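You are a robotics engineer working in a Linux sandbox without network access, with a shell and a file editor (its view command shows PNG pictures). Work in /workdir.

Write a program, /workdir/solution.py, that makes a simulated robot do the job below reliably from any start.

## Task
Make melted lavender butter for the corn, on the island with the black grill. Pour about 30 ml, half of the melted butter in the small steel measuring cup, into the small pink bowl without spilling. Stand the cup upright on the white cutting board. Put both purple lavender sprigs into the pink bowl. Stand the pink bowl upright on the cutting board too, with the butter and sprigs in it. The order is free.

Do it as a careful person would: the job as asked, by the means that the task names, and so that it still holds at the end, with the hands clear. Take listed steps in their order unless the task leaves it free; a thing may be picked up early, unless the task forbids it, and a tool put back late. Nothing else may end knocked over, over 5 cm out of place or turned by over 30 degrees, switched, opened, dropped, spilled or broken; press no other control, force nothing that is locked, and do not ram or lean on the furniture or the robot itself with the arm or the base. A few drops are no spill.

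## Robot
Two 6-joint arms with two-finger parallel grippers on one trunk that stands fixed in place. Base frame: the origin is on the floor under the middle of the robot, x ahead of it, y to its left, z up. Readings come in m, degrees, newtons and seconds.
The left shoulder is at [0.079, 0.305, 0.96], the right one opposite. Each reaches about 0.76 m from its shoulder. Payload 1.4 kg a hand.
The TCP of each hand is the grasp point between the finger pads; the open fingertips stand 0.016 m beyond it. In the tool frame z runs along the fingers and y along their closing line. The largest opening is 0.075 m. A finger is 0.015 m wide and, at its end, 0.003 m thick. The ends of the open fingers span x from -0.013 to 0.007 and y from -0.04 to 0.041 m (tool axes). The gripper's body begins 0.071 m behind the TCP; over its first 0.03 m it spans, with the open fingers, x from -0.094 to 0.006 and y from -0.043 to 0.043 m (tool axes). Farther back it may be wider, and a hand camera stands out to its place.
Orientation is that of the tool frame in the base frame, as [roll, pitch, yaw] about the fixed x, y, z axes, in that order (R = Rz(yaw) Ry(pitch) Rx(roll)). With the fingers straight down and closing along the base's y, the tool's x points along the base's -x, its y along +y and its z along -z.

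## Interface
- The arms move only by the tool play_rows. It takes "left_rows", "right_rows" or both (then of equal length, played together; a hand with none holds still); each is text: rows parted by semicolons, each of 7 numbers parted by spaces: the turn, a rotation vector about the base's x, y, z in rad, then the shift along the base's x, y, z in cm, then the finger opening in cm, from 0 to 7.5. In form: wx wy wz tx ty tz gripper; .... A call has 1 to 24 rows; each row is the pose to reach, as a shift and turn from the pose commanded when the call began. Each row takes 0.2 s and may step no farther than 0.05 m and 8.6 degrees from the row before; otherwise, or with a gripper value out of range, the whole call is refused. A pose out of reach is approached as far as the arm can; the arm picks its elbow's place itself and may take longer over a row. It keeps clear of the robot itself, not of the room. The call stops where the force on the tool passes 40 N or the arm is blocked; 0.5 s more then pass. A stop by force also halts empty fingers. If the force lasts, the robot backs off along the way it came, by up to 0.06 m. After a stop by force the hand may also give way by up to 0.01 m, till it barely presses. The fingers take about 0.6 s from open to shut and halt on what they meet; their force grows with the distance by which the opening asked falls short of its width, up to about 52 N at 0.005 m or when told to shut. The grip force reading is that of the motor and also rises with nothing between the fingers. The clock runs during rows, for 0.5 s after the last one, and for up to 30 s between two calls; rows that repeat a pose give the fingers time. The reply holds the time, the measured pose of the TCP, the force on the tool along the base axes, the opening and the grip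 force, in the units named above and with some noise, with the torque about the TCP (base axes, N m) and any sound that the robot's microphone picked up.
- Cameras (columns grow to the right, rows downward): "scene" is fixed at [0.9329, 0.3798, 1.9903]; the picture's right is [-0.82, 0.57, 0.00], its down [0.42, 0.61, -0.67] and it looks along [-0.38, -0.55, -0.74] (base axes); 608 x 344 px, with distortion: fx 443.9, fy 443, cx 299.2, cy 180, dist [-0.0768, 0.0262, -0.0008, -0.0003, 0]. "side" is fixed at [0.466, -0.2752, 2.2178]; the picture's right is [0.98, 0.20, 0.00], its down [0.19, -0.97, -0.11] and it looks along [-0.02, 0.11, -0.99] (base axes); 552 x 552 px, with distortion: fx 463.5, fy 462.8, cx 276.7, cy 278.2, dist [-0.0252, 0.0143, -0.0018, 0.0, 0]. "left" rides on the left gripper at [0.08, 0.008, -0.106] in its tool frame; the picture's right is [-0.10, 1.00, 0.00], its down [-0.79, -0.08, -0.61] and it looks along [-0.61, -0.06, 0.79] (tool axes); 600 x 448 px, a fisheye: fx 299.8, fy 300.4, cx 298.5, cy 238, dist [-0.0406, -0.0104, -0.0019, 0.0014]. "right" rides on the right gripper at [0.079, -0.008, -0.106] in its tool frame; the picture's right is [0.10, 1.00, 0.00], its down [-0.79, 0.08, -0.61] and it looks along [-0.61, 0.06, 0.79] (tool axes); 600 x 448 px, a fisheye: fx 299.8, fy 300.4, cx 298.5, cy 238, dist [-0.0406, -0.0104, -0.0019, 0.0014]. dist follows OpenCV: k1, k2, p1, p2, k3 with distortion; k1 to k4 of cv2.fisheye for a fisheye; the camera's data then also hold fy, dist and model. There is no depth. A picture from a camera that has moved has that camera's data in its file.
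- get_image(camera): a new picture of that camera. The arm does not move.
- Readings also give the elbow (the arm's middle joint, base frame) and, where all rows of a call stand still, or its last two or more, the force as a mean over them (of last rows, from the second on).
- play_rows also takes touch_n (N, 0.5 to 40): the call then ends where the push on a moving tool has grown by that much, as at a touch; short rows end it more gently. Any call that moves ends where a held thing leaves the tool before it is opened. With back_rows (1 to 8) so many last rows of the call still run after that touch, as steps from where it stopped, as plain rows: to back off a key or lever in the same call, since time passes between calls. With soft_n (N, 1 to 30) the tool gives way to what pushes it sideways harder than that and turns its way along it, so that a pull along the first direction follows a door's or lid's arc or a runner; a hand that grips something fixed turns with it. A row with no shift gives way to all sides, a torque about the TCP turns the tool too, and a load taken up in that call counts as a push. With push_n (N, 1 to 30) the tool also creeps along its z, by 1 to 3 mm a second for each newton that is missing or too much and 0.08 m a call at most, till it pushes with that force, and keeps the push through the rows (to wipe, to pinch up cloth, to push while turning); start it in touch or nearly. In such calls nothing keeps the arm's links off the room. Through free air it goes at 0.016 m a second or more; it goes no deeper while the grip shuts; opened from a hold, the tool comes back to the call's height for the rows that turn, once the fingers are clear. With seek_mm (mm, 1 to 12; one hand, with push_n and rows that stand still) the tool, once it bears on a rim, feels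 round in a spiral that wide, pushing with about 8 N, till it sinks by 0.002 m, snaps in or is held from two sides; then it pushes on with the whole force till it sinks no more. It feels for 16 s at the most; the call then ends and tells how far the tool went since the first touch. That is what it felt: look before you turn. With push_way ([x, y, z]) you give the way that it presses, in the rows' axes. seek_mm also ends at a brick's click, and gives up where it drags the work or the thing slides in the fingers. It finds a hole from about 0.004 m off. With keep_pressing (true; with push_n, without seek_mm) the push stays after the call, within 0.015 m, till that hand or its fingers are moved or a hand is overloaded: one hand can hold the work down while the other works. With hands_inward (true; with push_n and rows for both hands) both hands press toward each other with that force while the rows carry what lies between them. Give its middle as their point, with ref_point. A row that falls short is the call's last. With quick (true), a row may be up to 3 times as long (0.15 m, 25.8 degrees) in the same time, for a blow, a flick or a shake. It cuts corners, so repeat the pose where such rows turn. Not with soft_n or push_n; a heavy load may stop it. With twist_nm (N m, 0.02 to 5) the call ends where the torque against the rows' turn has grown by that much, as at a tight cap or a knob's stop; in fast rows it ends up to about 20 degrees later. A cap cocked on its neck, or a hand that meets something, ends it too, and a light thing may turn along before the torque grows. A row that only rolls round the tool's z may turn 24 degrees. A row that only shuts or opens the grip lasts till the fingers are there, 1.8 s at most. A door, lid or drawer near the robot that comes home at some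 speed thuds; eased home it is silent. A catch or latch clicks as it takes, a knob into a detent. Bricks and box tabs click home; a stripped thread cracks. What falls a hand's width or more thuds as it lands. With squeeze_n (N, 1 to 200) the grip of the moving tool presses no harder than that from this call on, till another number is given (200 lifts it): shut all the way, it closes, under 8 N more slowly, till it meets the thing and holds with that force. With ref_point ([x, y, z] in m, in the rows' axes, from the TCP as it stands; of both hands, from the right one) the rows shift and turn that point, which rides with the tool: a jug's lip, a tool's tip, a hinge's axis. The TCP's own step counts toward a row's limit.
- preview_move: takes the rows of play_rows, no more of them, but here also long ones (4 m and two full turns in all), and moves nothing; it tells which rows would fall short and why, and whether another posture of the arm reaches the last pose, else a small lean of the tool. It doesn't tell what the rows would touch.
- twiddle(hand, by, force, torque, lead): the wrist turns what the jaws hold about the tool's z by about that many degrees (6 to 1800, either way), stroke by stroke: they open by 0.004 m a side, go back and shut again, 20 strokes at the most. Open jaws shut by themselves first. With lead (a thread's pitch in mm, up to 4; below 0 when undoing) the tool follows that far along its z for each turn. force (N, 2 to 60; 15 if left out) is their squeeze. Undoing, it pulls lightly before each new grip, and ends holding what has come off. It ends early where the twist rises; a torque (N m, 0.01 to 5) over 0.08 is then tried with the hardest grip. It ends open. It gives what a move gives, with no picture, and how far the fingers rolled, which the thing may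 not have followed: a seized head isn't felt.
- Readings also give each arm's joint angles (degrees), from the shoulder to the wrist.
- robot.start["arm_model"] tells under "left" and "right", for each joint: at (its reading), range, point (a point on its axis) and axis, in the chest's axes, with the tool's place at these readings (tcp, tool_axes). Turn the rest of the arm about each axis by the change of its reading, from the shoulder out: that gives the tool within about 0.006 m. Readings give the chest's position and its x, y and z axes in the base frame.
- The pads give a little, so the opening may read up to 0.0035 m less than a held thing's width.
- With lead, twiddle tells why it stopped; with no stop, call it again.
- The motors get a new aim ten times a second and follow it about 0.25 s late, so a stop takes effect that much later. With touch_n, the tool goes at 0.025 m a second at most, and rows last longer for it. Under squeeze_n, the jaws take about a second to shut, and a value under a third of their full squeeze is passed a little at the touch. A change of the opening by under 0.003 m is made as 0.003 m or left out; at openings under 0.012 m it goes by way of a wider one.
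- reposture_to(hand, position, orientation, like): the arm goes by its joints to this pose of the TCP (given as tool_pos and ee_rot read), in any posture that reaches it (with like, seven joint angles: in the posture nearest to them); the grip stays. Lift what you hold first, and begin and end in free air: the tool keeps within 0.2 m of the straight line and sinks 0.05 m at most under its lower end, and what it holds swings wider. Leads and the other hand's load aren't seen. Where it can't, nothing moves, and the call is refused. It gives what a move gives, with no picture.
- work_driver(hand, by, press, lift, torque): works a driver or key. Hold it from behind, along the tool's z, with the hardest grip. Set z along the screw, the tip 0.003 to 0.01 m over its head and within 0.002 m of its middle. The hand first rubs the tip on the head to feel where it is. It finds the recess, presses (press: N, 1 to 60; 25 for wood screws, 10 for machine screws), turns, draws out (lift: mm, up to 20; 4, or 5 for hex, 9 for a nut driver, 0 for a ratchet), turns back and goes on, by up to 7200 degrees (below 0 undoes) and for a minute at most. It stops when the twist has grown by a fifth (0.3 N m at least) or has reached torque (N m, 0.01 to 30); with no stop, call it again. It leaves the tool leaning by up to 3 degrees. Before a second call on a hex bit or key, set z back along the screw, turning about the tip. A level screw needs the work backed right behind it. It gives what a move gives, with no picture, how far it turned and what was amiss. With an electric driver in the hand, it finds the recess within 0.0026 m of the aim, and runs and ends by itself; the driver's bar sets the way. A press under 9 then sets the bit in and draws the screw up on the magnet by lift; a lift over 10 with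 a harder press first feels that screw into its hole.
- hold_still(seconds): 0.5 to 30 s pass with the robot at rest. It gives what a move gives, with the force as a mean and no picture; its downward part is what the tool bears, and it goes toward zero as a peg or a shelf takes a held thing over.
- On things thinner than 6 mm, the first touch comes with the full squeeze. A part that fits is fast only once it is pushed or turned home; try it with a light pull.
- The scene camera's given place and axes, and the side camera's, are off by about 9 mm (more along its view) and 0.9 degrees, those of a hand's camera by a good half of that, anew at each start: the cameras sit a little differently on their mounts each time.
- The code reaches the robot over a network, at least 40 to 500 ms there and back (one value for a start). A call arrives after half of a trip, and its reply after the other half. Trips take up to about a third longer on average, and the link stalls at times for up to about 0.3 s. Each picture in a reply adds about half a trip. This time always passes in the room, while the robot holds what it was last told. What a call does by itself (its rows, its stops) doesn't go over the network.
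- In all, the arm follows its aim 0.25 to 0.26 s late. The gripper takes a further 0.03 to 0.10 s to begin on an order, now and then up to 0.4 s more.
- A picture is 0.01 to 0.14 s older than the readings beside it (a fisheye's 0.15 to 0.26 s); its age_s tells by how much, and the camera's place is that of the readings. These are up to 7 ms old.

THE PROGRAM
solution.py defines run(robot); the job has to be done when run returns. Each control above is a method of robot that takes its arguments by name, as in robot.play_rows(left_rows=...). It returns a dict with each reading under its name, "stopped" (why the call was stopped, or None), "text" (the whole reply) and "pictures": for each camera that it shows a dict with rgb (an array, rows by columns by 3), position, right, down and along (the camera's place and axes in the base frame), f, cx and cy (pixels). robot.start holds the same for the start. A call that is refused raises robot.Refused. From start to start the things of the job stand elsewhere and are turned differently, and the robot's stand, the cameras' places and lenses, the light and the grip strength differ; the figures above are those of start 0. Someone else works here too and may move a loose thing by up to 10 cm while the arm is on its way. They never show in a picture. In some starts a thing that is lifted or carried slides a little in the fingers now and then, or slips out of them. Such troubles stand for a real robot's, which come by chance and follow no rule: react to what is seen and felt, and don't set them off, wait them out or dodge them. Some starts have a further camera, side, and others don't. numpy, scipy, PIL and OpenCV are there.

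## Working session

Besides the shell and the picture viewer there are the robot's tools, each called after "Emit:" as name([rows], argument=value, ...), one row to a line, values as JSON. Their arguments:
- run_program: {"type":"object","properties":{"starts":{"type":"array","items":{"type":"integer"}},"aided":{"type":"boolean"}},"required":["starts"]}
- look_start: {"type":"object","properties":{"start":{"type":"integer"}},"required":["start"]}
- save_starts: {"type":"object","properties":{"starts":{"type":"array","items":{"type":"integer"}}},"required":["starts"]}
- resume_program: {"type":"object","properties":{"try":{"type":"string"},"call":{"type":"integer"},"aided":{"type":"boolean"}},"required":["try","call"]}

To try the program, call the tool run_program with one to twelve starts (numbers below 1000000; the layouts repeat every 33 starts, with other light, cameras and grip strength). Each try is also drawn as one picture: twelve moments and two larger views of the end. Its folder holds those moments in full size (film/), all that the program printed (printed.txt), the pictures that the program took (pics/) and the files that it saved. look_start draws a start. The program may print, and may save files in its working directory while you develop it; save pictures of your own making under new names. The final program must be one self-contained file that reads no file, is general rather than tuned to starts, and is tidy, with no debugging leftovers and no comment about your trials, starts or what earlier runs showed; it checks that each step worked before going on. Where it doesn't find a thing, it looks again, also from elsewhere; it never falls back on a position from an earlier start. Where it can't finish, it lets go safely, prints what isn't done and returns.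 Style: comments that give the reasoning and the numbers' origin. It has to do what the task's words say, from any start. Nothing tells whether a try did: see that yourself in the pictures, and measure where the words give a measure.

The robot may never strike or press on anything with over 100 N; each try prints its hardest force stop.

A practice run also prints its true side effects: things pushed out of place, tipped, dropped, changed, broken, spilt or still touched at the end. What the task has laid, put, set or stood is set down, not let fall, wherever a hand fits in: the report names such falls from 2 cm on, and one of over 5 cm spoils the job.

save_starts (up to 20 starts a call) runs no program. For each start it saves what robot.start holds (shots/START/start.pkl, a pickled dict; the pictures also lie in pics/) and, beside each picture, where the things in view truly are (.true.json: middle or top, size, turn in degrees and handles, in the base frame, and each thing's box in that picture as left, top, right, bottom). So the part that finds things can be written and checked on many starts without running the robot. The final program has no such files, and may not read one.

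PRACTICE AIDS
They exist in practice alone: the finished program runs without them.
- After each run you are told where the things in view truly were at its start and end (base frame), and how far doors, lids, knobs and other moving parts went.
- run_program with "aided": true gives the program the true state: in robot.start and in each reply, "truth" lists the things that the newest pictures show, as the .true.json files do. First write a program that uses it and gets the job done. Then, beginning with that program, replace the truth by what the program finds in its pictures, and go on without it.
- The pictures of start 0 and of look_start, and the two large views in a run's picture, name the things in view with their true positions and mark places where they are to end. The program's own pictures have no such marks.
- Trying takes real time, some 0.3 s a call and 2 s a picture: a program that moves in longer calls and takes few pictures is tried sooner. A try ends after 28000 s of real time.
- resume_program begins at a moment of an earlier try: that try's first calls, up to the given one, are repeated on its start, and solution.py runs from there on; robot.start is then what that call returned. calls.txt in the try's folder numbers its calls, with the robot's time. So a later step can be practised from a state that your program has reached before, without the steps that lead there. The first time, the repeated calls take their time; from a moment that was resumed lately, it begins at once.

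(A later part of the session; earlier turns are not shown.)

```bash
cd /workdir; python3 dev/build.py final; awk 'length>100' solution.py | wc -l; grep -c debug solution.py; python3 -m py_compile solution.py && echo ok; python3 -m pyflakes solution.py 2>&1 | head; grep -n -i -E "open\(|pickle|truth|start [0-9]|trial|earlier run|practice" solution.py | head; wc -l solution.py; cp solution.py dev/final_v12.py; sed -n 1,40p solution.py
```

```text
0
0
ok
python3.13: No module named pyflakes
2286 solution.py
"""Melted lavender butter: half the butter and both sprigs go into the pink bowl, and cup and
bowl are stood on the cutting board.

The fixed cameras only say roughly where to look. One arm does all the work and measures with
its own camera, which it first calibrates on the two rims, since the joints' readings are off by
degrees. Before each grasp it looks again, as things may have been moved. It pours by small
steps and reads the amount from the pool in the bowl. A step that fails ends with the held thing
set down and a new look round, and is then tried again.
"""
import copy
from collections import Counter

import cv2
import numpy as np
from scipy.ndimage import gaussian_filter1d, map_coordinates
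from scipy.spatial.transform import Rotation

# ---------------------------------------------------------------------------------------------
# Sizes of the things (m). They say what to look for; all places come from the pictures.
# ---------------------------------------------------------------------------------------------
TOP = 0.92                      # height of the island's worktop
BOARD_TOP = TOP + 0.004
BOARD_HALF = (0.15, 0.255)      # half the board's width and length
CUP_HEIGHT = 0.052
CUP_INSIDE = 0.036              # inner radius at the rim; the rolled bead stands out to 0.039
CUP_OUTSIDE = 0.039
HANDLE_HEIGHT = 0.05
HANDLE_END = 0.126              # from the cup's axis; the handle is flat, at the rim's height
BOWL_HEIGHT = 0.074
BOWL_RADIUS = 0.0728
# (radius, height) of the middle of the bowl's wall, which is about 5 mm thick.
BOWL_WALL = np.array([(0.0, 0.004), (0.030, 0.004), (0.042, 0.014), (0.055, 0.029),
                      (0.063, 0.045), (0.0675, 0.060), (0.0705, 0.072)])
# Radius, height and ml of a pool of butter in the bowl, as the bowl's shape gives them.
POOL = np.array([(0.0, 0.007, 0), (0.021, 0.008, 2.5), (0.026, 0.008, 6), (0.0307, 0.0105, 10.5),
                 (0.033, 0.012, 18), (0.035, 0.0127, 26), (0.0382, 0.015, 37), (0.044, 0.021, 65),
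                 (0.056, 0.035, 170)])
GRILL_HALF = (0.232, 0.176)     # at its foot; higher up it bulges by 0.01
GRILL_CORNER = 0.075            # radius of its corners
GRILL_TOP = TOP + 0.136
```

Emit:
run_program(starts=[488,489,490,491,492,493,494,495,496,497,498,499])

```text
start 488: the program ran to its end; ended at 469 s after 256 calls; force stops 0; side effects: none; picture: runs/089_start488/film.png
truly, at the start (base frame, m): measuring cup middle [0.492, -0.152, 0.946], turned -57.0 degrees; small bowl middle [0.534, 0.058, 0.957], turned 90.0 degrees; cutting board top [0.766, -0.152, 0.924], turned 90.0 degrees; lavender sprig middle [0.453, 0.165, 0.924], turned 179.0 degrees; pink bowl top [0.534, 0.058, 0.927], turned 90.0 degrees; lavender sprig middle [0.39, 0.076, 0.924], turned -7.0 degrees; corn cob middle [0.478, 0.348, 1.077], turned -90.0 degrees; corn cob middle [0.554, 0.376, 1.076], turned 90.0 degrees; dish towel middle [0.499, -0.454, 0.938], its own corners [[0.574, -0.417, 0.934], [0.573, -0.488, 0.927], [0.592, -0.487, 0.939], [0.604, -0.44, 0.926]], 20% lying open; grill plate middle [0.592, 0.378, 1.048], turned 90.0 degrees; electric grill middle [0.592, 0.378, 0.98], turned 90.0 degrees; chicken drumstick middle [0.629, 0.296, 1.066]; jar cap middle [0.575, -0.359, 1.032], turned 117.0 degrees; lavender jar middle [0.575, -0.359, 0.976], turned 117.0 degrees; teaspoon middle [0.375, -0.083, 0.928], turned -83.0 degrees; chicken thigh middle [0.653, 0.468, 1.066]
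truly, at the end (base frame, m): measuring cup middle [0.722, -0.306, 0.95], turned -64.0 degrees; small bowl middle [0.708, -0.111, 0.961], turned 83.0 degrees; cutting board top [0.766, -0.152, 0.924], turned 90.0 degrees; lavender sprig middle [0.722, -0.101, 0.968], turned 170.0 degrees; pink bowl top [0.708, -0.111, 0.931], turned 83.0 degrees; lavender sprig middle [0.708, -0.109, 0.964], turned -7.0 degrees; cutting board middle [0.766, -0.152, 0.922], turned 89.0 degrees; jar cap middle [0.575, -0.359, 1.032], turned 117.0 degrees; lavender jar middle [0.575, -0.359, 0.976], turned 117.0 degrees; teaspoon middle [0.375, -0.083, 0.928], turned -83.0 degrees; large mug middle [0.676, -0.51, 0.982], turned -54.0 degrees; dish towel middle [0.499, -0.454, 0.938], its own corners [[0.574, -0.417, 0.934], [0.573, -0.488, 0.927], [0.592, -0.487, 0.939], [0.604, -0.44, 0.926]], 20% lying open; rubber spatula middle [1.071, -0.2, 0.924], turned -180.0 degrees; chicken drumstick middle [0.629, 0.296, 1.066]; chicken thigh middle [0.702, 0.291, 1.065]; corn cob middle [0.478, 0.348, 1.077], turned -90.0 degrees
Could not put the sprigs into the bowl yet: the arm was stopped: stopped in row 8 (right hand): the held thing left the tool; the commanded pose is now the measured one.

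start 489: the program ran to its end; ended at 527 s after 296 calls; force stops 1, the hardest at 40 N; side effects: none; picture: runs/089_start489/film.png
truly, at the start (base frame, m): measuring cup middle [0.521, -0.139, 0.946], turned -32.0 degrees; small bowl middle [0.534, 0.058, 0.957], turned 90.0 degrees; cutting board top [0.766, -0.152, 0.924], turned 90.0 degrees; lavender sprig middle [0.443, 0.171, 0.924], turned 0.0 degrees; pink bowl top [0.534, 0.058, 0.927], turned 90.0 degrees; lavender sprig middle [0.397, 0.088, 0.924], turned 40.0 degrees; corn cob middle [0.478, 0.348, 1.077], turned -90.0 degrees; corn cob middle [0.554, 0.376, 1.076], turned 90.0 degrees; dish towel middle [0.499, -0.454, 0.938], its own corners [[0.574, -0.417, 0.934], [0.573, -0.488, 0.927], [0.592, -0.487, 0.939], [0.604, -0.44, 0.926]], 20% lying open; grill plate middle [0.592, 0.378, 1.048], turned 90.0 degrees; electric grill middle [0.592, 0.378, 0.98], turned 90.0 degrees; chicken drumstick middle [0.629, 0.296, 1.066]; jar cap middle [0.575, -0.359, 1.032], turned 117.0 degrees; lavender jar middle [0.575, -0.359, 0.976], turned 117.0 degrees; teaspoon middle [0.375, -0.083, 0.928], turned -83.0 degrees; chicken thigh middle [0.653, 0.468, 1.066]
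truly, at the end (base frame, m): measuring cup middle [0.739, -0.294, 0.95], turned -1.0 degrees; small bowl middle [0.698, -0.141, 0.961], turned 54.0 degrees; cutting board top [0.766, -0.152, 0.924], turned 90.0 degrees; lavender sprig middle [0.697, -0.143, 0.964], turned 53.0 degrees; pink bowl top [0.698, -0.141, 0.931], turned 54.0 degrees; lavender sprig middle [0.712, -0.152, 0.965], turned -13.0 degrees; cutting board middle [0.766, -0.152, 0.922], turned 89.0 degrees; jar cap middle [0.575, -0.359, 1.032], turned 117.0 degrees; lavender jar middle [0.575, -0.359, 0.976], turned 117.0 degrees; teaspoon middle [0.375, -0.083, 0.928], turned -83.0 degrees; large mug middle [0.676, -0.51, 0.982], turned -54.0 degrees; dish towel middle [0.499, -0.454, 0.938], its own corners [[0.574, -0.417, 0.934], [0.573, -0.488, 0.927], [0.592, -0.487, 0.939], [0.604, -0.44, 0.926]], 20% lying open; rubber spatula middle [1.071, -0.2, 0.924], turned -180.0 degrees
Could not put the sprigs into the bowl yet: the hand does not get at the sprig.
Could not put the sprigs into the bowl yet: the hand does not get at the sprig.
Could not put the sprigs into the bowl yet: the arm was stopped: stopped in row 5 (right hand): the force on the tool passed its limit at 40 N (the readings are from after the stop); the commanded pose is now the measured one.

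start 490: the program ran to its end; ended at 364 s after 209 calls; force stops 0; side effects: lavender sprig broken; picture: runs/089_start490/film.png
truly, at the start (base frame, m): measuring cup middle [0.442, -0.53, 0.946], turned -99.0 degrees; small bowl middle [0.484, -0.242, 0.957], turned 90.0 degrees; cutting board top [0.716, -0.452, 0.924], turned 90.0 degrees; lavender sprig middle [0.326, -0.182, 0.924], turned -172.0 degrees; pink bowl top [0.484, -0.242, 0.927], turned 90.0 degrees; lavender sprig middle [0.363, -0.21, 0.924], turned -180.0 degrees; teaspoon middle [0.325, -0.383, 0.928], turned -83.0 degrees; electric grill cord middle [0.449, 0.484, 0.93]; corn cob middle [0.428, 0.048, 1.077], turned -90.0 degrees; corn cob middle [0.504, 0.076, 1.076], turned 90.0 degrees; grill plate middle [0.542, 0.078, 1.048], turned 90.0 degrees; chicken thigh middle [0.603, 0.168, 1.066]; electric grill middle [0.542, 0.078, 0.98], turned 90.0 degrees; jar cap middle [0.525, -0.659, 1.032], turned 117.0 degrees; lavender jar middle [0.525, -0.659, 0.976], turned 117.0 degrees; tongs middle [0.647, 0.385, 0.935], turned -170.0 degrees
truly, at the end (base frame, m): measuring cup middle [0.644, -0.548, 0.95], turned -116.0 degrees; small bowl middle [0.657, -0.263, 0.961], turned 34.0 degrees; cutting board top [0.716, -0.452, 0.924], turned 90.0 degrees; lavender sprig middle [0.671, -0.272, 0.964], turned 164.0 degrees; pink bowl top [0.657, -0.263, 0.931], turned 34.0 degrees; lavender sprig middle [0.643, -0.272, 0.965], turned 66.0 degrees; cutting board middle [0.716, -0.452, 0.922], turned 89.0 degrees; electric grill cord middle [0.449, 0.484, 0.93]; corn cob middle [0.428, 0.048, 1.077], turned -90.0 degrees; chicken drumstick middle [0.579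, -0.004, 1.066]; chicken thigh middle [0.652, -0.009, 1.065]; corn cob middle [0.504, 0.076, 1.076], turned 90.0 degrees; grill plate middle [0.542, 0.078, 1.048], turned 90.0 degrees; chicken thigh middle [0.603, 0.168, 1.066]; teaspoon middle [0.325, -0.383, 0.928], turned -83.0 degrees; electric grill middle [0.542, 0.078, 0.98], turned 90.0 degrees

start 491: the program ran to its end; ended at 485 s after 257 calls; force stops 0; side effects: none; picture: runs/089_start491/film.png
truly, at the start (base frame, m): measuring cup middle [0.496, -0.538, 0.946], turned -77.0 degrees; small bowl middle [0.484, -0.292, 0.957], turned 90.0 degrees; cutting board top [0.716, -0.502, 0.924], turned 90.0 degrees; lavender sprig middle [0.345, -0.222, 0.924], turned 14.0 degrees; pink bowl top [0.484, -0.292, 0.927], turned 90.0 degrees; lavender sprig middle [0.363, -0.26, 0.924], turned -180.0 degrees; teaspoon middle [0.325, -0.433, 0.928], turned -83.0 degrees; electric grill cord middle [0.449, 0.434, 0.93]; corn cob middle [0.428, -0.002, 1.077], turned -90.0 degrees; electric grill plug middle [0.4, 0.633, 1.015], turned 0.0 degrees; corn cob middle [0.504, 0.026, 1.076], turned 90.0 degrees; chicken thigh middle [0.603, 0.118, 1.066]; grill plate middle [0.542, 0.028, 1.048], turned 90.0 degrees; tongs middle [0.647, 0.335, 0.935], turned -170.0 degrees; electric grill middle [0.542, 0.028, 0.98], turned 90.0 degrees; jar cap middle [0.525, -0.709, 1.032], turned 117.0 degrees
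truly, at the end (base frame, m): measuring cup middle [0.644, -0.516, 0.95], turned -77.0 degrees; small bowl middle [0.66, -0.323, 0.961], turned 26.0 degrees; cutting board top [0.716, -0.502, 0.924], turned 90.0 degrees; lavender sprig middle [0.66, -0.322, 0.964], turned -53.0 degrees; pink bowl top [0.66, -0.323, 0.931], turned 26.0 degrees; lavender sprig middle [0.676, -0.326, 0.969], turned 128.0 degrees; chicken drumstick middle [0.579, -0.054, 1.066]; chicken thigh middle [0.652, -0.059, 1.065]; electric grill cord middle [0.449, 0.434, 0.93]; corn cob middle [0.504, 0.026, 1.076], turned 90.0 degrees; grill plate middle [0.542, 0.028, 1.048], turned 90.0 degrees; chicken drumstick middle [0.659, 0.052, 1.066]; corn cob middle [0.428, -0.002, 1.077], turned -90.0 degrees; cutting board middle [0.716, -0.502, 0.922], turned 89.0 degrees; electric grill middle [0.542, 0.028, 0.98], turned 90.0 degrees; electric grill plug middle [0.4, 0.633, 1.015], turned 0.0 degrees

start 492: the program ran to its end; ended at 404 s after 206 calls; force stops 0; side effects: none; picture: runs/089_start492/film.png
truly, at the start (base frame, m): measuring cup middle [0.45, -0.481, 0.946], turned 64.0 degrees; small bowl middle [0.484, -0.242, 0.957], turned 90.0 degrees; cutting board top [0.716, -0.452, 0.924], turned 90.0 degrees; lavender sprig middle [0.327, -0.155, 0.924], turned -180.0 degrees; pink bowl top [0.484, -0.242, 0.927], turned 90.0 degrees; lavender sprig middle [0.332, -0.228, 0.924], turned 138.0 degrees; teaspoon middle [0.325, -0.383, 0.928], turned -83.0 degrees; electric grill cord middle [0.449, 0.484, 0.93]; corn cob middle [0.428, 0.048, 1.077], turned -90.0 degrees; corn cob middle [0.504, 0.076, 1.076], turned 90.0 degrees; grill plate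 middle [0.542, 0.078, 1.048], turned 90.0 degrees; chicken thigh middle [0.603, 0.168, 1.066]; electric grill middle [0.542, 0.078, 0.98], turned 90.0 degrees; jar cap middle [0.525, -0.659, 1.032], turned 117.0 degrees; lavender jar middle [0.525, -0.659, 0.976], turned 117.0 degrees; tongs middle [0.647, 0.385, 0.935], turned -170.0 degrees
truly, at the end (base frame, m): measuring cup middle [0.686, -0.282, 0.95], turned 27.0 degrees; small bowl middle [0.668, -0.452, 0.961], turned 68.0 degrees; cutting board top [0.716, -0.452, 0.924], turned 90.0 degrees; lavender sprig middle [0.668, -0.457, 0.965], turned 154.0 degrees; pink bowl top [0.668, -0.452, 0.931], turned 68.0 degrees; lavender sprig middle [0.661, -0.455, 0.972], turned 40.0 degrees; cutting board middle [0.716, -0.452, 0.922], turned 89.0 degrees; jar cap middle [0.525, -0.659, 1.032], turned 117.0 degrees; lavender jar middle [0.525, -0.659, 0.976], turned 117.0 degrees; electric grill plug middle [0.4, 0.683, 1.015], turned 0.0 degrees; teaspoon middle [0.325, -0.383, 0.928], turned -83.0 degrees; chicken thigh middle [0.652, -0.009, 1.065]; chicken drumstick middle [0.579, -0.004, 1.066]; electric grill cord middle [0.449, 0.484, 0.93]; rubber spatula middle [1.021, -0.5, 0.924], turned -180.0 degrees; large mug middle [0.626, -0.81, 0.982], turned -54.0 degrees

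start 493: the program ran to its end; ended at 401 s after 209 calls; force stops 0; side effects: none; picture: runs/089_start493/film.png
truly, at the start (base frame, m): measuring cup middle [0.468, -0.285, 0.946], turned -118.0 degrees; small bowl middle [0.483, -0.054, 0.957], turned 4.0 degrees; cutting board top [0.716, -0.302, 0.924], turned 90.0 degrees; lavender sprig middle [0.31, -0.042, 0.924], turned -62.0 degrees; pink bowl top [0.483, -0.054, 0.927], turned 4.0 degrees; lavender sprig middle [0.373, -0.179, 0.924], turned 89.0 degrees; dish towel middle [0.449, -0.604, 0.938], its own corners [[0.524, -0.567, 0.934], [0.523, -0.638, 0.927], [0.542, -0.637, 0.939], [0.554, -0.59, 0.926]], 20% lying open; electric grill cord middle [0.449, 0.634, 0.93]; teaspoon middle [0.325, -0.233, 0.928], turned -83.0 degrees; jar cap middle [0.525, -0.509, 1.032], turned 117.0 degrees; lavender jar middle [0.525, -0.509, 0.976], turned 117.0 degrees; corn cob middle [0.428, 0.198, 1.077], turned -90.0 degrees; corn cob middle [0.504, 0.226, 1.076], turned 90.0 degrees; electric grill plug middle [0.4, 0.833, 1.015], turned 0.0 degrees; grill plate middle [0.542, 0.228, 1.048], turned 90.0 degrees; chicken thigh middle [0.603, 0.318, 1.066]
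truly, at the end (base frame, m): measuring cup middle [0.679, -0.46, 0.95], turned -106.0 degrees; small bowl middle [0.668, -0.275, 0.961], turned -40.0 degrees; cutting board top [0.716, -0.302, 0.924], turned 90.0 degrees; lavender sprig middle [0.669, -0.276, 0.964], turned -136.0 degrees; pink bowl top [0.668, -0.275, 0.931], turned -40.0 degrees; lavender sprig middle [0.666, -0.279, 0.97], turned 78.0 degrees; cutting board middle [0.716, -0.302, 0.922], turned 89.0 degrees; jar cap middle [0.525, -0.509, 1.032], turned 117.0 degrees; lavender jar middle [0.525, -0.509, 0.976], turned 117.0 degrees; teaspoon middle [0.325, -0.233, 0.928], turned -83.0 degrees; chicken drumstick middle [0.579, 0.146, 1.066]; chicken thigh middle [0.652, 0.141, 1.065]; electric grill cord middle [0.449, 0.634, 0.93]; corn cob middle [0.504, 0.226, 1.076], turned 90.0 degrees; dish towel middle [0.449, -0.604, 0.938], its own corners [[0.524, -0.567, 0.934], [0.523, -0.638, 0.927], [0.542, -0.637, 0.939], [0.554, -0.59, 0.926]], 20% lying open; rubber spatula middle [1.021, -0.35, 0.924], turned -180.0 degrees

start 494: the program ran to its end; ended at 500 s after 234 calls; force stops 0; side effects: none; picture: runs/089_start494/film.png
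truly, at the start (base frame, m): measuring cup middle [0.453, 0.426, 0.946], turned -58.0 degrees; small bowl middle [0.484, 0.608, 0.957], turned 90.0 degrees; cutting board top [0.716, 0.398, 0.924], turned 90.0 degrees; lavender sprig middle [0.327, 0.698, 0.924], turned -169.0 degrees; pink bowl top [0.484, 0.608, 0.927], turned 90.0 degrees; lavender sprig middle [0.34, 0.617, 0.924], turned -44.0 degrees; teaspoon middle [0.325, 0.467, 0.928], turned -83.0 degrees; jar cap middle [0.525, 0.191, 1.032], turned 117.0 degrees; lavender jar middle [0.525, 0.191, 0.976], turned 117.0 degrees; dish towel middle [0.449, 0.096, 0.938], its own corners [[0.524, 0.133, 0.934], [0.523, 0.062, 0.927], [0.542, 0.063, 0.939], [0.554, 0.11, 0.926]], 20% lying open; large mug middle [0.626, 0.04, 0.982], turned -54.0 degrees
truly, at the end (base frame, m): measuring cup middle [0.661, 0.22, 0.95], turned -131.0 degrees; small bowl middle [0.65, 0.375, 0.961], turned 42.0 degrees; cutting board top [0.716, 0.398, 0.924], turned 90.0 degrees; lavender sprig middle [0.652, 0.376, 0.964], turned 141.0 degrees; pink bowl top [0.65, 0.375, 0.931], turned 42.0 degrees; lavender sprig middle [0.646, 0.382, 0.969], turned -77.0 degrees; cutting board middle [0.716, 0.398, 0.922], turned 89.0 degrees; jar cap middle [0.525, 0.191, 1.032], turned 117.0 degrees; lavender jar middle [0.525, 0.191, 0.976], turned 117.0 degrees; teaspoon middle [0.325, 0.467, 0.928], turned -83.0 degrees; large mug middle [0.626, 0.04, 0.982], turned -54.0 degrees; dish towel middle [0.449, 0.096, 0.938], its own corners [[0.524, 0.133, 0.934], [0.523, 0.062, 0.927], [0.542, 0.063, 0.939], [0.554, 0.11, 0.926]], 20% lying open; chicken drumstick middle [0.579, 0.846, 1.066]; chicken thigh middle [0.652, 0.841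, 1.065]; rubber spatula middle [1.021, 0.35, 0.924], turned -180.0 degrees
truly, parts that move: left island drawer slides from 0 (shut) to 370 (open) mm: 0 at the start, 0 to 0 on the way, 0 at the end
Could not put the sprigs into the bowl yet: the fingers hold nothing.

start 495: the program ran to its end; ended at 410 s after 206 calls; force stops 0; side effects: none; picture: runs/089_start495/film.png
truly, at the start (base frame, m): measuring cup middle [0.478, -0.483, 0.946], turned -86.0 degrees; small bowl middle [0.484, -0.192, 0.957], turned 90.0 degrees; cutting board top [0.716, -0.402, 0.924], turned 90.0 degrees; lavender sprig middle [0.32, -0.194, 0.924], turned 44.0 degrees; pink bowl top [0.484, -0.192, 0.927], turned 90.0 degrees; lavender sprig middle [0.38, -0.239, 0.924], turned -85.0 degrees; teaspoon middle [0.325, -0.333, 0.928], turned -83.0 degrees; electric grill cord middle [0.449, 0.534, 0.93]; corn cob middle [0.428, 0.098, 1.077], turned -90.0 degrees; jar cap middle [0.525, -0.609, 1.032], turned 117.0 degrees; lavender jar middle [0.525, -0.609, 0.976], turned 117.0 degrees; dish towel middle [0.449, -0.704, 0.938], its own corners [[0.524, -0.667, 0.934], [0.523, -0.738, 0.927], [0.542, -0.737, 0.939], [0.554, -0.69, 0.926]], 20% lying open; corn cob middle [0.504, 0.126, 1.076], turned 90.0 degrees; chicken thigh middle [0.603, 0.218, 1.066]; grill plate middle [0.542, 0.128, 1.048], turned 90.0 degrees; electric grill plug middle [0.4, 0.733, 1.015], turned 0.0 degrees
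truly, at the end (base frame, m): measuring cup middle [0.616, -0.468, 0.95], turned -111.0 degrees; small bowl middle [0.652, -0.279, 0.961], turned 78.0 degrees; cutting board top [0.716, -0.402, 0.924], turned 90.0 degrees; lavender sprig middle [0.65, -0.276, 0.962], turned 26.0 degrees; pink bowl top [0.652, -0.279, 0.931], turned 78.0 degrees; lavender sprig middle [0.67, -0.278, 0.966], turned -148.0 degrees; cutting board middle [0.716, -0.402, 0.922], turned 89.0 degrees; electric grill cord middle [0.449, 0.534, 0.93]; corn cob middle [0.428, 0.098, 1.077], turned -90.0 degrees; jar cap middle [0.525, -0.609, 1.032], turned 117.0 degrees; corn cob middle [0.504, 0.126, 1.076], turned 90.0 degrees; teaspoon middle [0.325, -0.333, 0.928], turned -83.0 degrees; chicken drumstick middle [0.579, 0.046, 1.066]; chicken thigh middle [0.652, 0.041, 1.065]; lavender jar middle [0.525, -0.609, 0.976], turned 117.0 degrees; chicken thigh middle [0.603, 0.218, 1.066]

start 496: the program ran to its end; ended at 442 s after 215 calls; force stops 0; side effects: none; picture: runs/089_start496/film.png
truly, at the start (base frame, m): measuring cup middle [0.453, -0.402, 0.946], turned -159.0 degrees; small bowl middle [0.484, -0.092, 0.957], turned 90.0 degrees; cutting board top [0.716, -0.302, 0.924], turned 90.0 degrees; lavender sprig middle [0.324, -0.119, 0.924], turned -18.0 degrees; pink bowl top [0.484, -0.092, 0.927], turned 90.0 degrees; lavender sprig middle [0.384, -0.088, 0.924], turned -80.0 degrees; dish towel middle [0.449, -0.604, 0.938], its own corners [[0.524, -0.567, 0.934], [0.523, -0.638, 0.927], [0.542, -0.637, 0.939], [0.554, -0.59, 0.926]], 20% lying open; teaspoon middle [0.325, -0.233, 0.928], turned -83.0 degrees; jar cap middle [0.525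, -0.509, 1.032], turned 117.0 degrees; electric grill cord middle [0.449, 0.634, 0.93]; lavender jar middle [0.525, -0.509, 0.976], turned 117.0 degrees; corn cob middle [0.428, 0.198, 1.077], turned -90.0 degrees; corn cob middle [0.504, 0.226, 1.076], turned 90.0 degrees; grill plate middle [0.542, 0.228, 1.048], turned 90.0 degrees; chicken thigh middle [0.603, 0.318, 1.066]; electric grill plug middle [0.4, 0.833, 1.015], turned 0.0 degrees
truly, at the end (base frame, m): measuring cup middle [0.634, -0.439, 0.95], turned -111.0 degrees; small bowl middle [0.659, -0.246, 0.961], turned 24.0 degrees; cutting board top [0.716, -0.302, 0.924], turned 90.0 degrees; lavender sprig middle [0.658, -0.246, 0.964], turned -76.0 degrees; pink bowl top [0.659, -0.246, 0.931], turned 24.0 degrees; lavender sprig middle [0.667, -0.251, 0.967], turned 101.0 degrees; cutting board middle [0.716, -0.302, 0.922], turned 89.0 degrees; electric grill cord middle [0.449, 0.634, 0.93]; teaspoon middle [0.325, -0.233, 0.928], turned -83.0 degrees; chicken drumstick middle [0.579, 0.146, 1.066]; chicken thigh middle [0.652, 0.141, 1.065]; corn cob middle [0.428, 0.198, 1.077], turned -90.0 degrees; jar cap middle [0.525, -0.509, 1.032], turned 117.0 degrees; lavender jar middle [0.525, -0.509, 0.976], turned 117.0 degrees; corn cob middle [0.504, 0.226, 1.076], turned 90.0 degrees; grill plate middle [0.542, 0.228, 1.048], turned 90.0 degrees

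start 497: the program ran to its end; ended at 437 s after 231 calls; force stops 0; side effects: none; picture: runs/089_start497/film.png
truly, at the start (base frame, m): measuring cup middle [0.452, 0.531, 0.946], turned -3.0 degrees; small bowl middle [0.484, 0.708, 0.957], turned 90.0 degrees; cutting board top [0.716, 0.498, 0.924], turned 90.0 degrees; lavender sprig middle [0.328, 0.811, 0.924], turned -7.0 degrees; pink bowl top [0.484, 0.708, 0.927], turned 90.0 degrees; lavender sprig middle [0.347, 0.72, 0.924], turned 54.0 degrees; teaspoon middle [0.325, 0.567, 0.928], turned -83.0 degrees; jar cap middle [0.525, 0.291, 1.032], turned 117.0 degrees; lavender jar middle [0.525, 0.291, 0.976], turned 117.0 degrees; dish towel middle [0.449, 0.196, 0.938], its own corners [[0.524, 0.233, 0.934], [0.523, 0.162, 0.927], [0.542, 0.163, 0.939], [0.554, 0.21, 0.926]], 20% lying open
truly, at the end (base frame, m): measuring cup middle [0.732, 0.329, 0.95], turned -28.0 degrees; small bowl middle [0.647, 0.472, 0.961], turned 59.0 degrees; cutting board top [0.716, 0.498, 0.924], turned 90.0 degrees; lavender sprig middle [0.646, 0.463, 0.962], turned -5.0 degrees; pink bowl top [0.647, 0.472, 0.931], turned 59.0 degrees; lavender sprig middle [0.656, 0.47, 0.962], turned 8.0 degrees; jar cap middle [0.525, 0.291, 1.032], turned 117.0 degrees; cutting board middle [0.716, 0.498, 0.922], turned 89.0 degrees; lavender jar middle [0.525, 0.291, 0.976], turned 117.0 degrees; teaspoon middle [0.325, 0.567, 0.928], turned -83.0 degrees; large mug middle [0.626, 0.14, 0.982], turned -54.0 degrees; dish towel middle [0.449, 0.196, 0.938], its own corners [[0.524, 0.233, 0.934], [0.523, 0.162, 0.927], [0.542, 0.163, 0.939], [0.554, 0.21, 0.926]], 20% lying open
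truly, parts that move: left island drawer slides from 0 (shut) to 370 (open) mm: 0 at the start, 0 to 0 on the way, 0 at the end

start 498: the program ran to its end; ended at 560 s after 282 calls; force stops 0; side effects: none; picture: runs/089_start498/film.png
truly, at the start (base frame, m): measuring cup middle [0.465, -0.468, 0.946], turned -10.0 degrees; small bowl middle [0.484, -0.242, 0.957], turned 90.0 degrees; cutting board top [0.716, -0.452, 0.924], turned 90.0 degrees; lavender sprig middle [0.328, -0.172, 0.924], turned 12.0 degrees; pink bowl top [0.484, -0.242, 0.927], turned 90.0 degrees; lavender sprig middle [0.38, -0.265, 0.924], turned 81.0 degrees; teaspoon middle [0.325, -0.383, 0.928], turned -83.0 degrees; electric grill cord middle [0.449, 0.484, 0.93]; corn cob middle [0.428, 0.048, 1.077], turned -90.0 degrees; corn cob middle [0.504, 0.076, 1.076], turned 90.0 degrees; grill plate middle [0.542, 0.078, 1.048], turned 90.0 degrees; chicken thigh middle [0.603, 0.168, 1.066]; electric grill middle [0.542, 0.078, 0.98], turned 90.0 degrees; jar cap middle [0.525, -0.659, 1.032], turned 117.0 degrees; lavender jar middle [0.525, -0.659, 0.976], turned 117.0 degrees; dish towel middle [0.449, -0.754, 0.938], its own corners [[0.524, -0.717, 0.934], [0.523, -0.788, 0.927], [0.542, -0.787, 0.939], [0.554, -0.74, 0.926]], 20% lying open
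truly, at the end (base frame, m): measuring cup middle [0.694, -0.236, 0.95], turned 32.0 degrees; small bowl middle [0.653, -0.388, 0.961], turned 81.0 degrees; cutting board top [0.716, -0.452, 0.924], turned 90.0 degrees; lavender sprig middle [0.657, -0.381, 0.964], turned 7.0 degrees; pink bowl top [0.653, -0.388, 0.931], turned 81.0 degrees; lavender sprig middle [0.654, -0.37, 0.968], turned -163.0 degrees; cutting board middle [0.716, -0.452, 0.922], turned 89.0 degrees; electric grill cord middle [0.449, 0.484, 0.93]; corn cob middle [0.428, 0.048, 1.077], turned -90.0 degrees; jar cap middle [0.525, -0.659, 1.032], turned 117.0 degrees; lavender jar middle [0.525, -0.659, 0.976], turned 117.0 degrees; corn cob middle [0.504, 0.076, 1.076], turned 90.0 degrees; grill plate middle [0.542, 0.078, 1.048], turned 90.0 degrees; chicken thigh middle [0.603, 0.168, 1.066]; electric grill middle [0.542, 0.078, 0.98], turned 90.0 degrees; teaspoon middle [0.325, -0.383, 0.928], turned -83.0 degrees

start 499: the program ran to its end; ended at 437 s after 224 calls; force stops 0; side effects: none; picture: runs/089_start499/film.png
truly, at the start (base frame, m): measuring cup middle [0.446, -0.481, 0.946], turned 92.0 degrees; small bowl middle [0.484, -0.292, 0.957], turned 90.0 degrees; cutting board top [0.716, -0.502, 0.924], turned 90.0 degrees; lavender sprig middle [0.326, -0.181, 0.924], turned -7.0 degrees; pink bowl top [0.484, -0.292, 0.927], turned 90.0 degrees; lavender sprig middle [0.34, -0.231, 0.924], turned -2.0 degrees; teaspoon middle [0.325, -0.433, 0.928], turned -83.0 degrees; electric grill cord middle [0.449, 0.434, 0.93]; corn cob middle [0.428, -0.002, 1.077], turned -90.0 degrees; electric grill plug middle [0.4, 0.633, 1.015], turned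 0.0 degrees; corn cob middle [0.504, 0.026, 1.076], turned 90.0 degrees; chicken thigh middle [0.603, 0.118, 1.066]; grill plate middle [0.542, 0.028, 1.048], turned 90.0 degrees; tongs middle [0.647, 0.335, 0.935], turned -170.0 degrees; electric grill middle [0.542, 0.028, 0.98], turned 90.0 degrees; jar cap middle [0.525, -0.709, 1.032], turned 117.0 degrees
truly, at the end (base frame, m): measuring cup middle [0.643, -0.503, 0.95], turned 129.0 degrees; small bowl middle [0.67, -0.356, 0.961], turned 11.0 degrees; cutting board top [0.716, -0.502, 0.924], turned 90.0 degrees; lavender sprig middle [0.67, -0.358, 0.964], turned -93.0 degrees; pink bowl top [0.67, -0.356, 0.931], turned 11.0 degrees; lavender sprig middle [0.673, -0.342, 0.967], turned -54.0 degrees; chicken drumstick middle [0.579, -0.054, 1.066]; chicken thigh middle [0.652, -0.059, 1.065]; electric grill cord middle [0.449, 0.434, 0.93]; corn cob middle [0.504, 0.026, 1.076], turned 90.0 degrees; cutting board middle [0.716, -0.502, 0.922], turned 89.0 degrees; grill plate middle [0.542, 0.028, 1.048], turned 90.0 degrees; corn cob middle [0.428, -0.002, 1.077], turned -90.0 degrees; chicken drumstick middle [0.659, 0.052, 1.066]; electric grill middle [0.542, 0.028, 0.98], turned 90.0 degrees; electric grill plug middle [0.4, 0.633, 1.015], turned 0.0 degrees
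```

View /workdir/runs/089_start490/film.png

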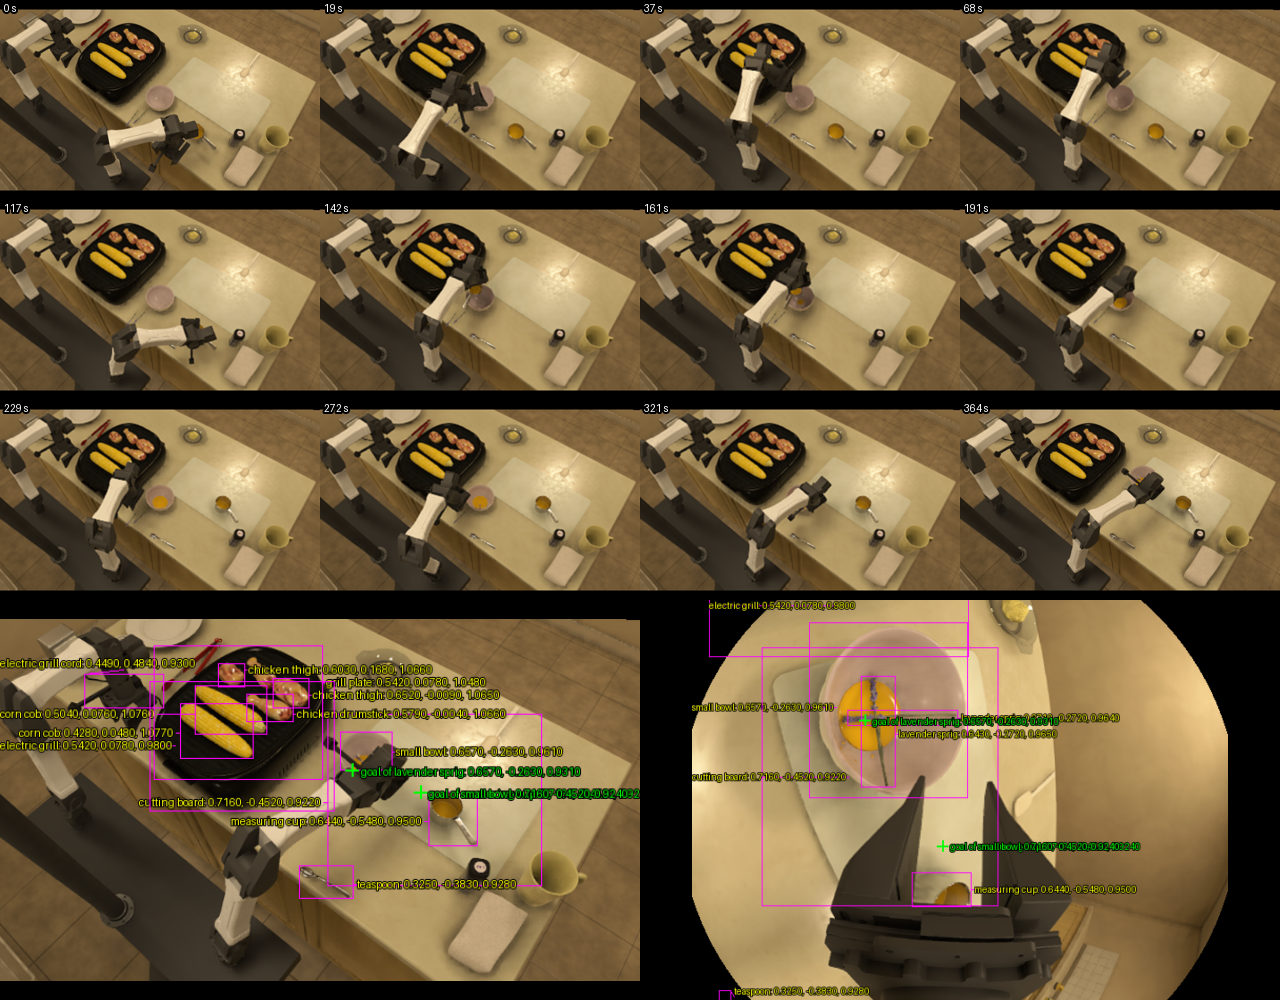

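```bash
cd /workdir; ls runs/089_start490; cat runs/089_start490/printed.txt; wc -l runs/089_start490/calls.txt; cut -c1-170 runs/089_start490/calls.txt | sed -n 1,5p; grep -n "squeeze" runs/089_start490/calls.txt | cut -c1-260
```

```text
calls.txt
film
film.png
pics
printed.txt
solution.py
209 runs/089_start490/calls.txt
1 6.2 s play_rows
2 7.3 s hold_still
3 7.4 s get_image
4 11.9 s play_rows
5 13.0 s hold_still
```

```bash
cd /workdir; grep -n "def " src/p6_job.py src/p3_arm.py
```

```text
src/p6_job.py:9:def first_glance(robot, world):
src/p6_job.py:36:def bowl_from_afar(view):
src/p6_job.py:47:def surround(place, radius, height):
src/p6_job.py:55:    def __init__(self, eye):
src/p6_job.py:60:    def tour(self, wanted, distances, count=1, anew=False):
src/p6_job.py:71:    def survey(self):
src/p6_job.py:107:    def calibrate(self, views):
src/p6_job.py:138:    def find_fixtures(self, views):
src/p6_job.py:150:    def find_board_again(self, views):
src/p6_job.py:155:    def spot(self, vessel, view, within=0.13, passing=False):
src/p6_job.py:195:    def search(self, where, radius, height):
src/p6_job.py:202:    def locate(self, vessel):
src/p6_job.py:210:    def loose_sprigs(self, views, near, within):
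src/p6_job.py:223:    def note_sprigs(self, found):
src/p6_job.py:226:    def spot_sprigs(self, view, within):
src/p6_job.py:240:    def sweep(self, count, needed=0.0):
src/p6_job.py:254:    def locate_sprig(self):
src/p6_job.py:263:    def into_bowl(self, count):
src/p6_job.py:287:def butter_in_bowl(view, foot):
src/p6_job.py:300:    def __init__(self, before):
src/p6_job.py:305:    def likelihood(misses):
src/p6_job.py:309:    def amounts(self, tilt):
src/p6_job.py:312:    def note(self, tilt, pool):
src/p6_job.py:318:    def poured(self, tilt):
src/p6_job.py:321:    def next_tilt(self, tilt):
src/p6_job.py:334:    def __init__(self, robot):
src/p6_job.py:341:    def prepare(self):
src/p6_job.py:354:    def on_board(self, vessel):
src/p6_job.py:358:    def left_to_do(self):
src/p6_job.py:367:    def work(self):
src/p6_job.py:389:    def stays(self, vessel, pose):
src/p6_job.py:393:    def approach(self, vessel, grasp, trust):
src/p6_job.py:424:    def come_over(self, vessel, choose):
src/p6_job.py:436:    def take(self, vessel, choose):
src/p6_job.py:456:    def carry(self, goal):
src/p6_job.py:461:    def stand(self, place):
src/p6_job.py:475:    def release(self):
src/p6_job.py:488:    def place_worth(self, vessel, load, keep_free=None):
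src/p6_job.py:491:    def stand_on_board(self, keep_free=None):
src/p6_job.py:504:    def bowl_grasp(self):
src/p6_job.py:505:        def dislike(around):
src/p6_job.py:511:    def bowl_spots(self):
src/p6_job.py:524:    def move_bowl(self):
src/p6_job.py:528:    def move_cup(self):
src/p6_job.py:536:    def pour(self):
src/p6_job.py:539:        def worth_of(load, needed):
src/p6_job.py:557:    def aim_cup(self):
src/p6_job.py:580:    def watch_pool(self, bowl):
src/p6_job.py:589:    def meter(self, spout, towards):
src/p6_job.py:594:        def tip(to, pace):
src/p6_job.py:620:    def sprig_plan(self):
src/p6_job.py:633:    def come_over_sprig(self):
src/p6_job.py:668:    def move_sprig(self):
src/p6_job.py:714:    def lay_sprig(self):
src/p6_job.py:752:    def return_sprig(self):
src/p6_job.py:761:    def bowl_shows(self, count):
src/p6_job.py:764:    def check_sprigs(self):
src/p6_job.py:775:    def inspect(self):
src/p6_job.py:786:    def attempt(self, action, *arguments):
src/p6_job.py:794:    def recover(self):
src/p6_job.py:817:def run(robot):
src/p3_arm.py:19:    def __init__(self, pose, balls):
src/p3_arm.py:24:    def __init__(self, robot, name, world):
src/p3_arm.py:34:    def note(self, reply):
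src/p3_arm.py:42:    def q(self):
src/p3_arm.py:46:    def pose(self):
src/p3_arm.py:49:    def solve(self, poses):
src/p3_arm.py:53:    def reach_left(self, q):
src/p3_arm.py:62:    def room(self, q, opening=None, load=None, tips_touch=(), load_touches=()):
src/p3_arm.py:87:    def find_way(self, start, goal, to_q, spread, weights, load_touches=()):
src/p3_arm.py:92:        def room(states):
src/p3_arm.py:98:        def clear(a, b, gap_a, gap_b):
src/p3_arm.py:104:        def confirmed(*points):
src/p3_arm.py:122:    def way_to(self, goal):
src/p3_arm.py:127:    def way_with_load(self, goal):
src/p3_arm.py:129:        def state(pose):
src/p3_arm.py:136:        def to_q(states):
src/p3_arm.py:152:    def play(self, start, poses, **options):
src/p3_arm.py:163:    def check_load(self):
src/p3_arm.py:168:    def follow(self, path, pace=FREE):
src/p3_arm.py:199:    def go(self, goal):
src/p3_arm.py:203:    def slide(self, goal, within=0.002, tries=4, pace=CREEP):
src/p3_arm.py:210:    def rise(self, height, pace=STEADY):
src/p3_arm.py:221:    def stay(self, rows, **options):
src/p3_arm.py:224:    def press(self, lowest):
src/p3_arm.py:233:    def ease_off(self):
src/p3_arm.py:244:    def grip(self, opening, squeeze=200):
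src/p3_arm.py:248:    def wait(self, seconds):
```

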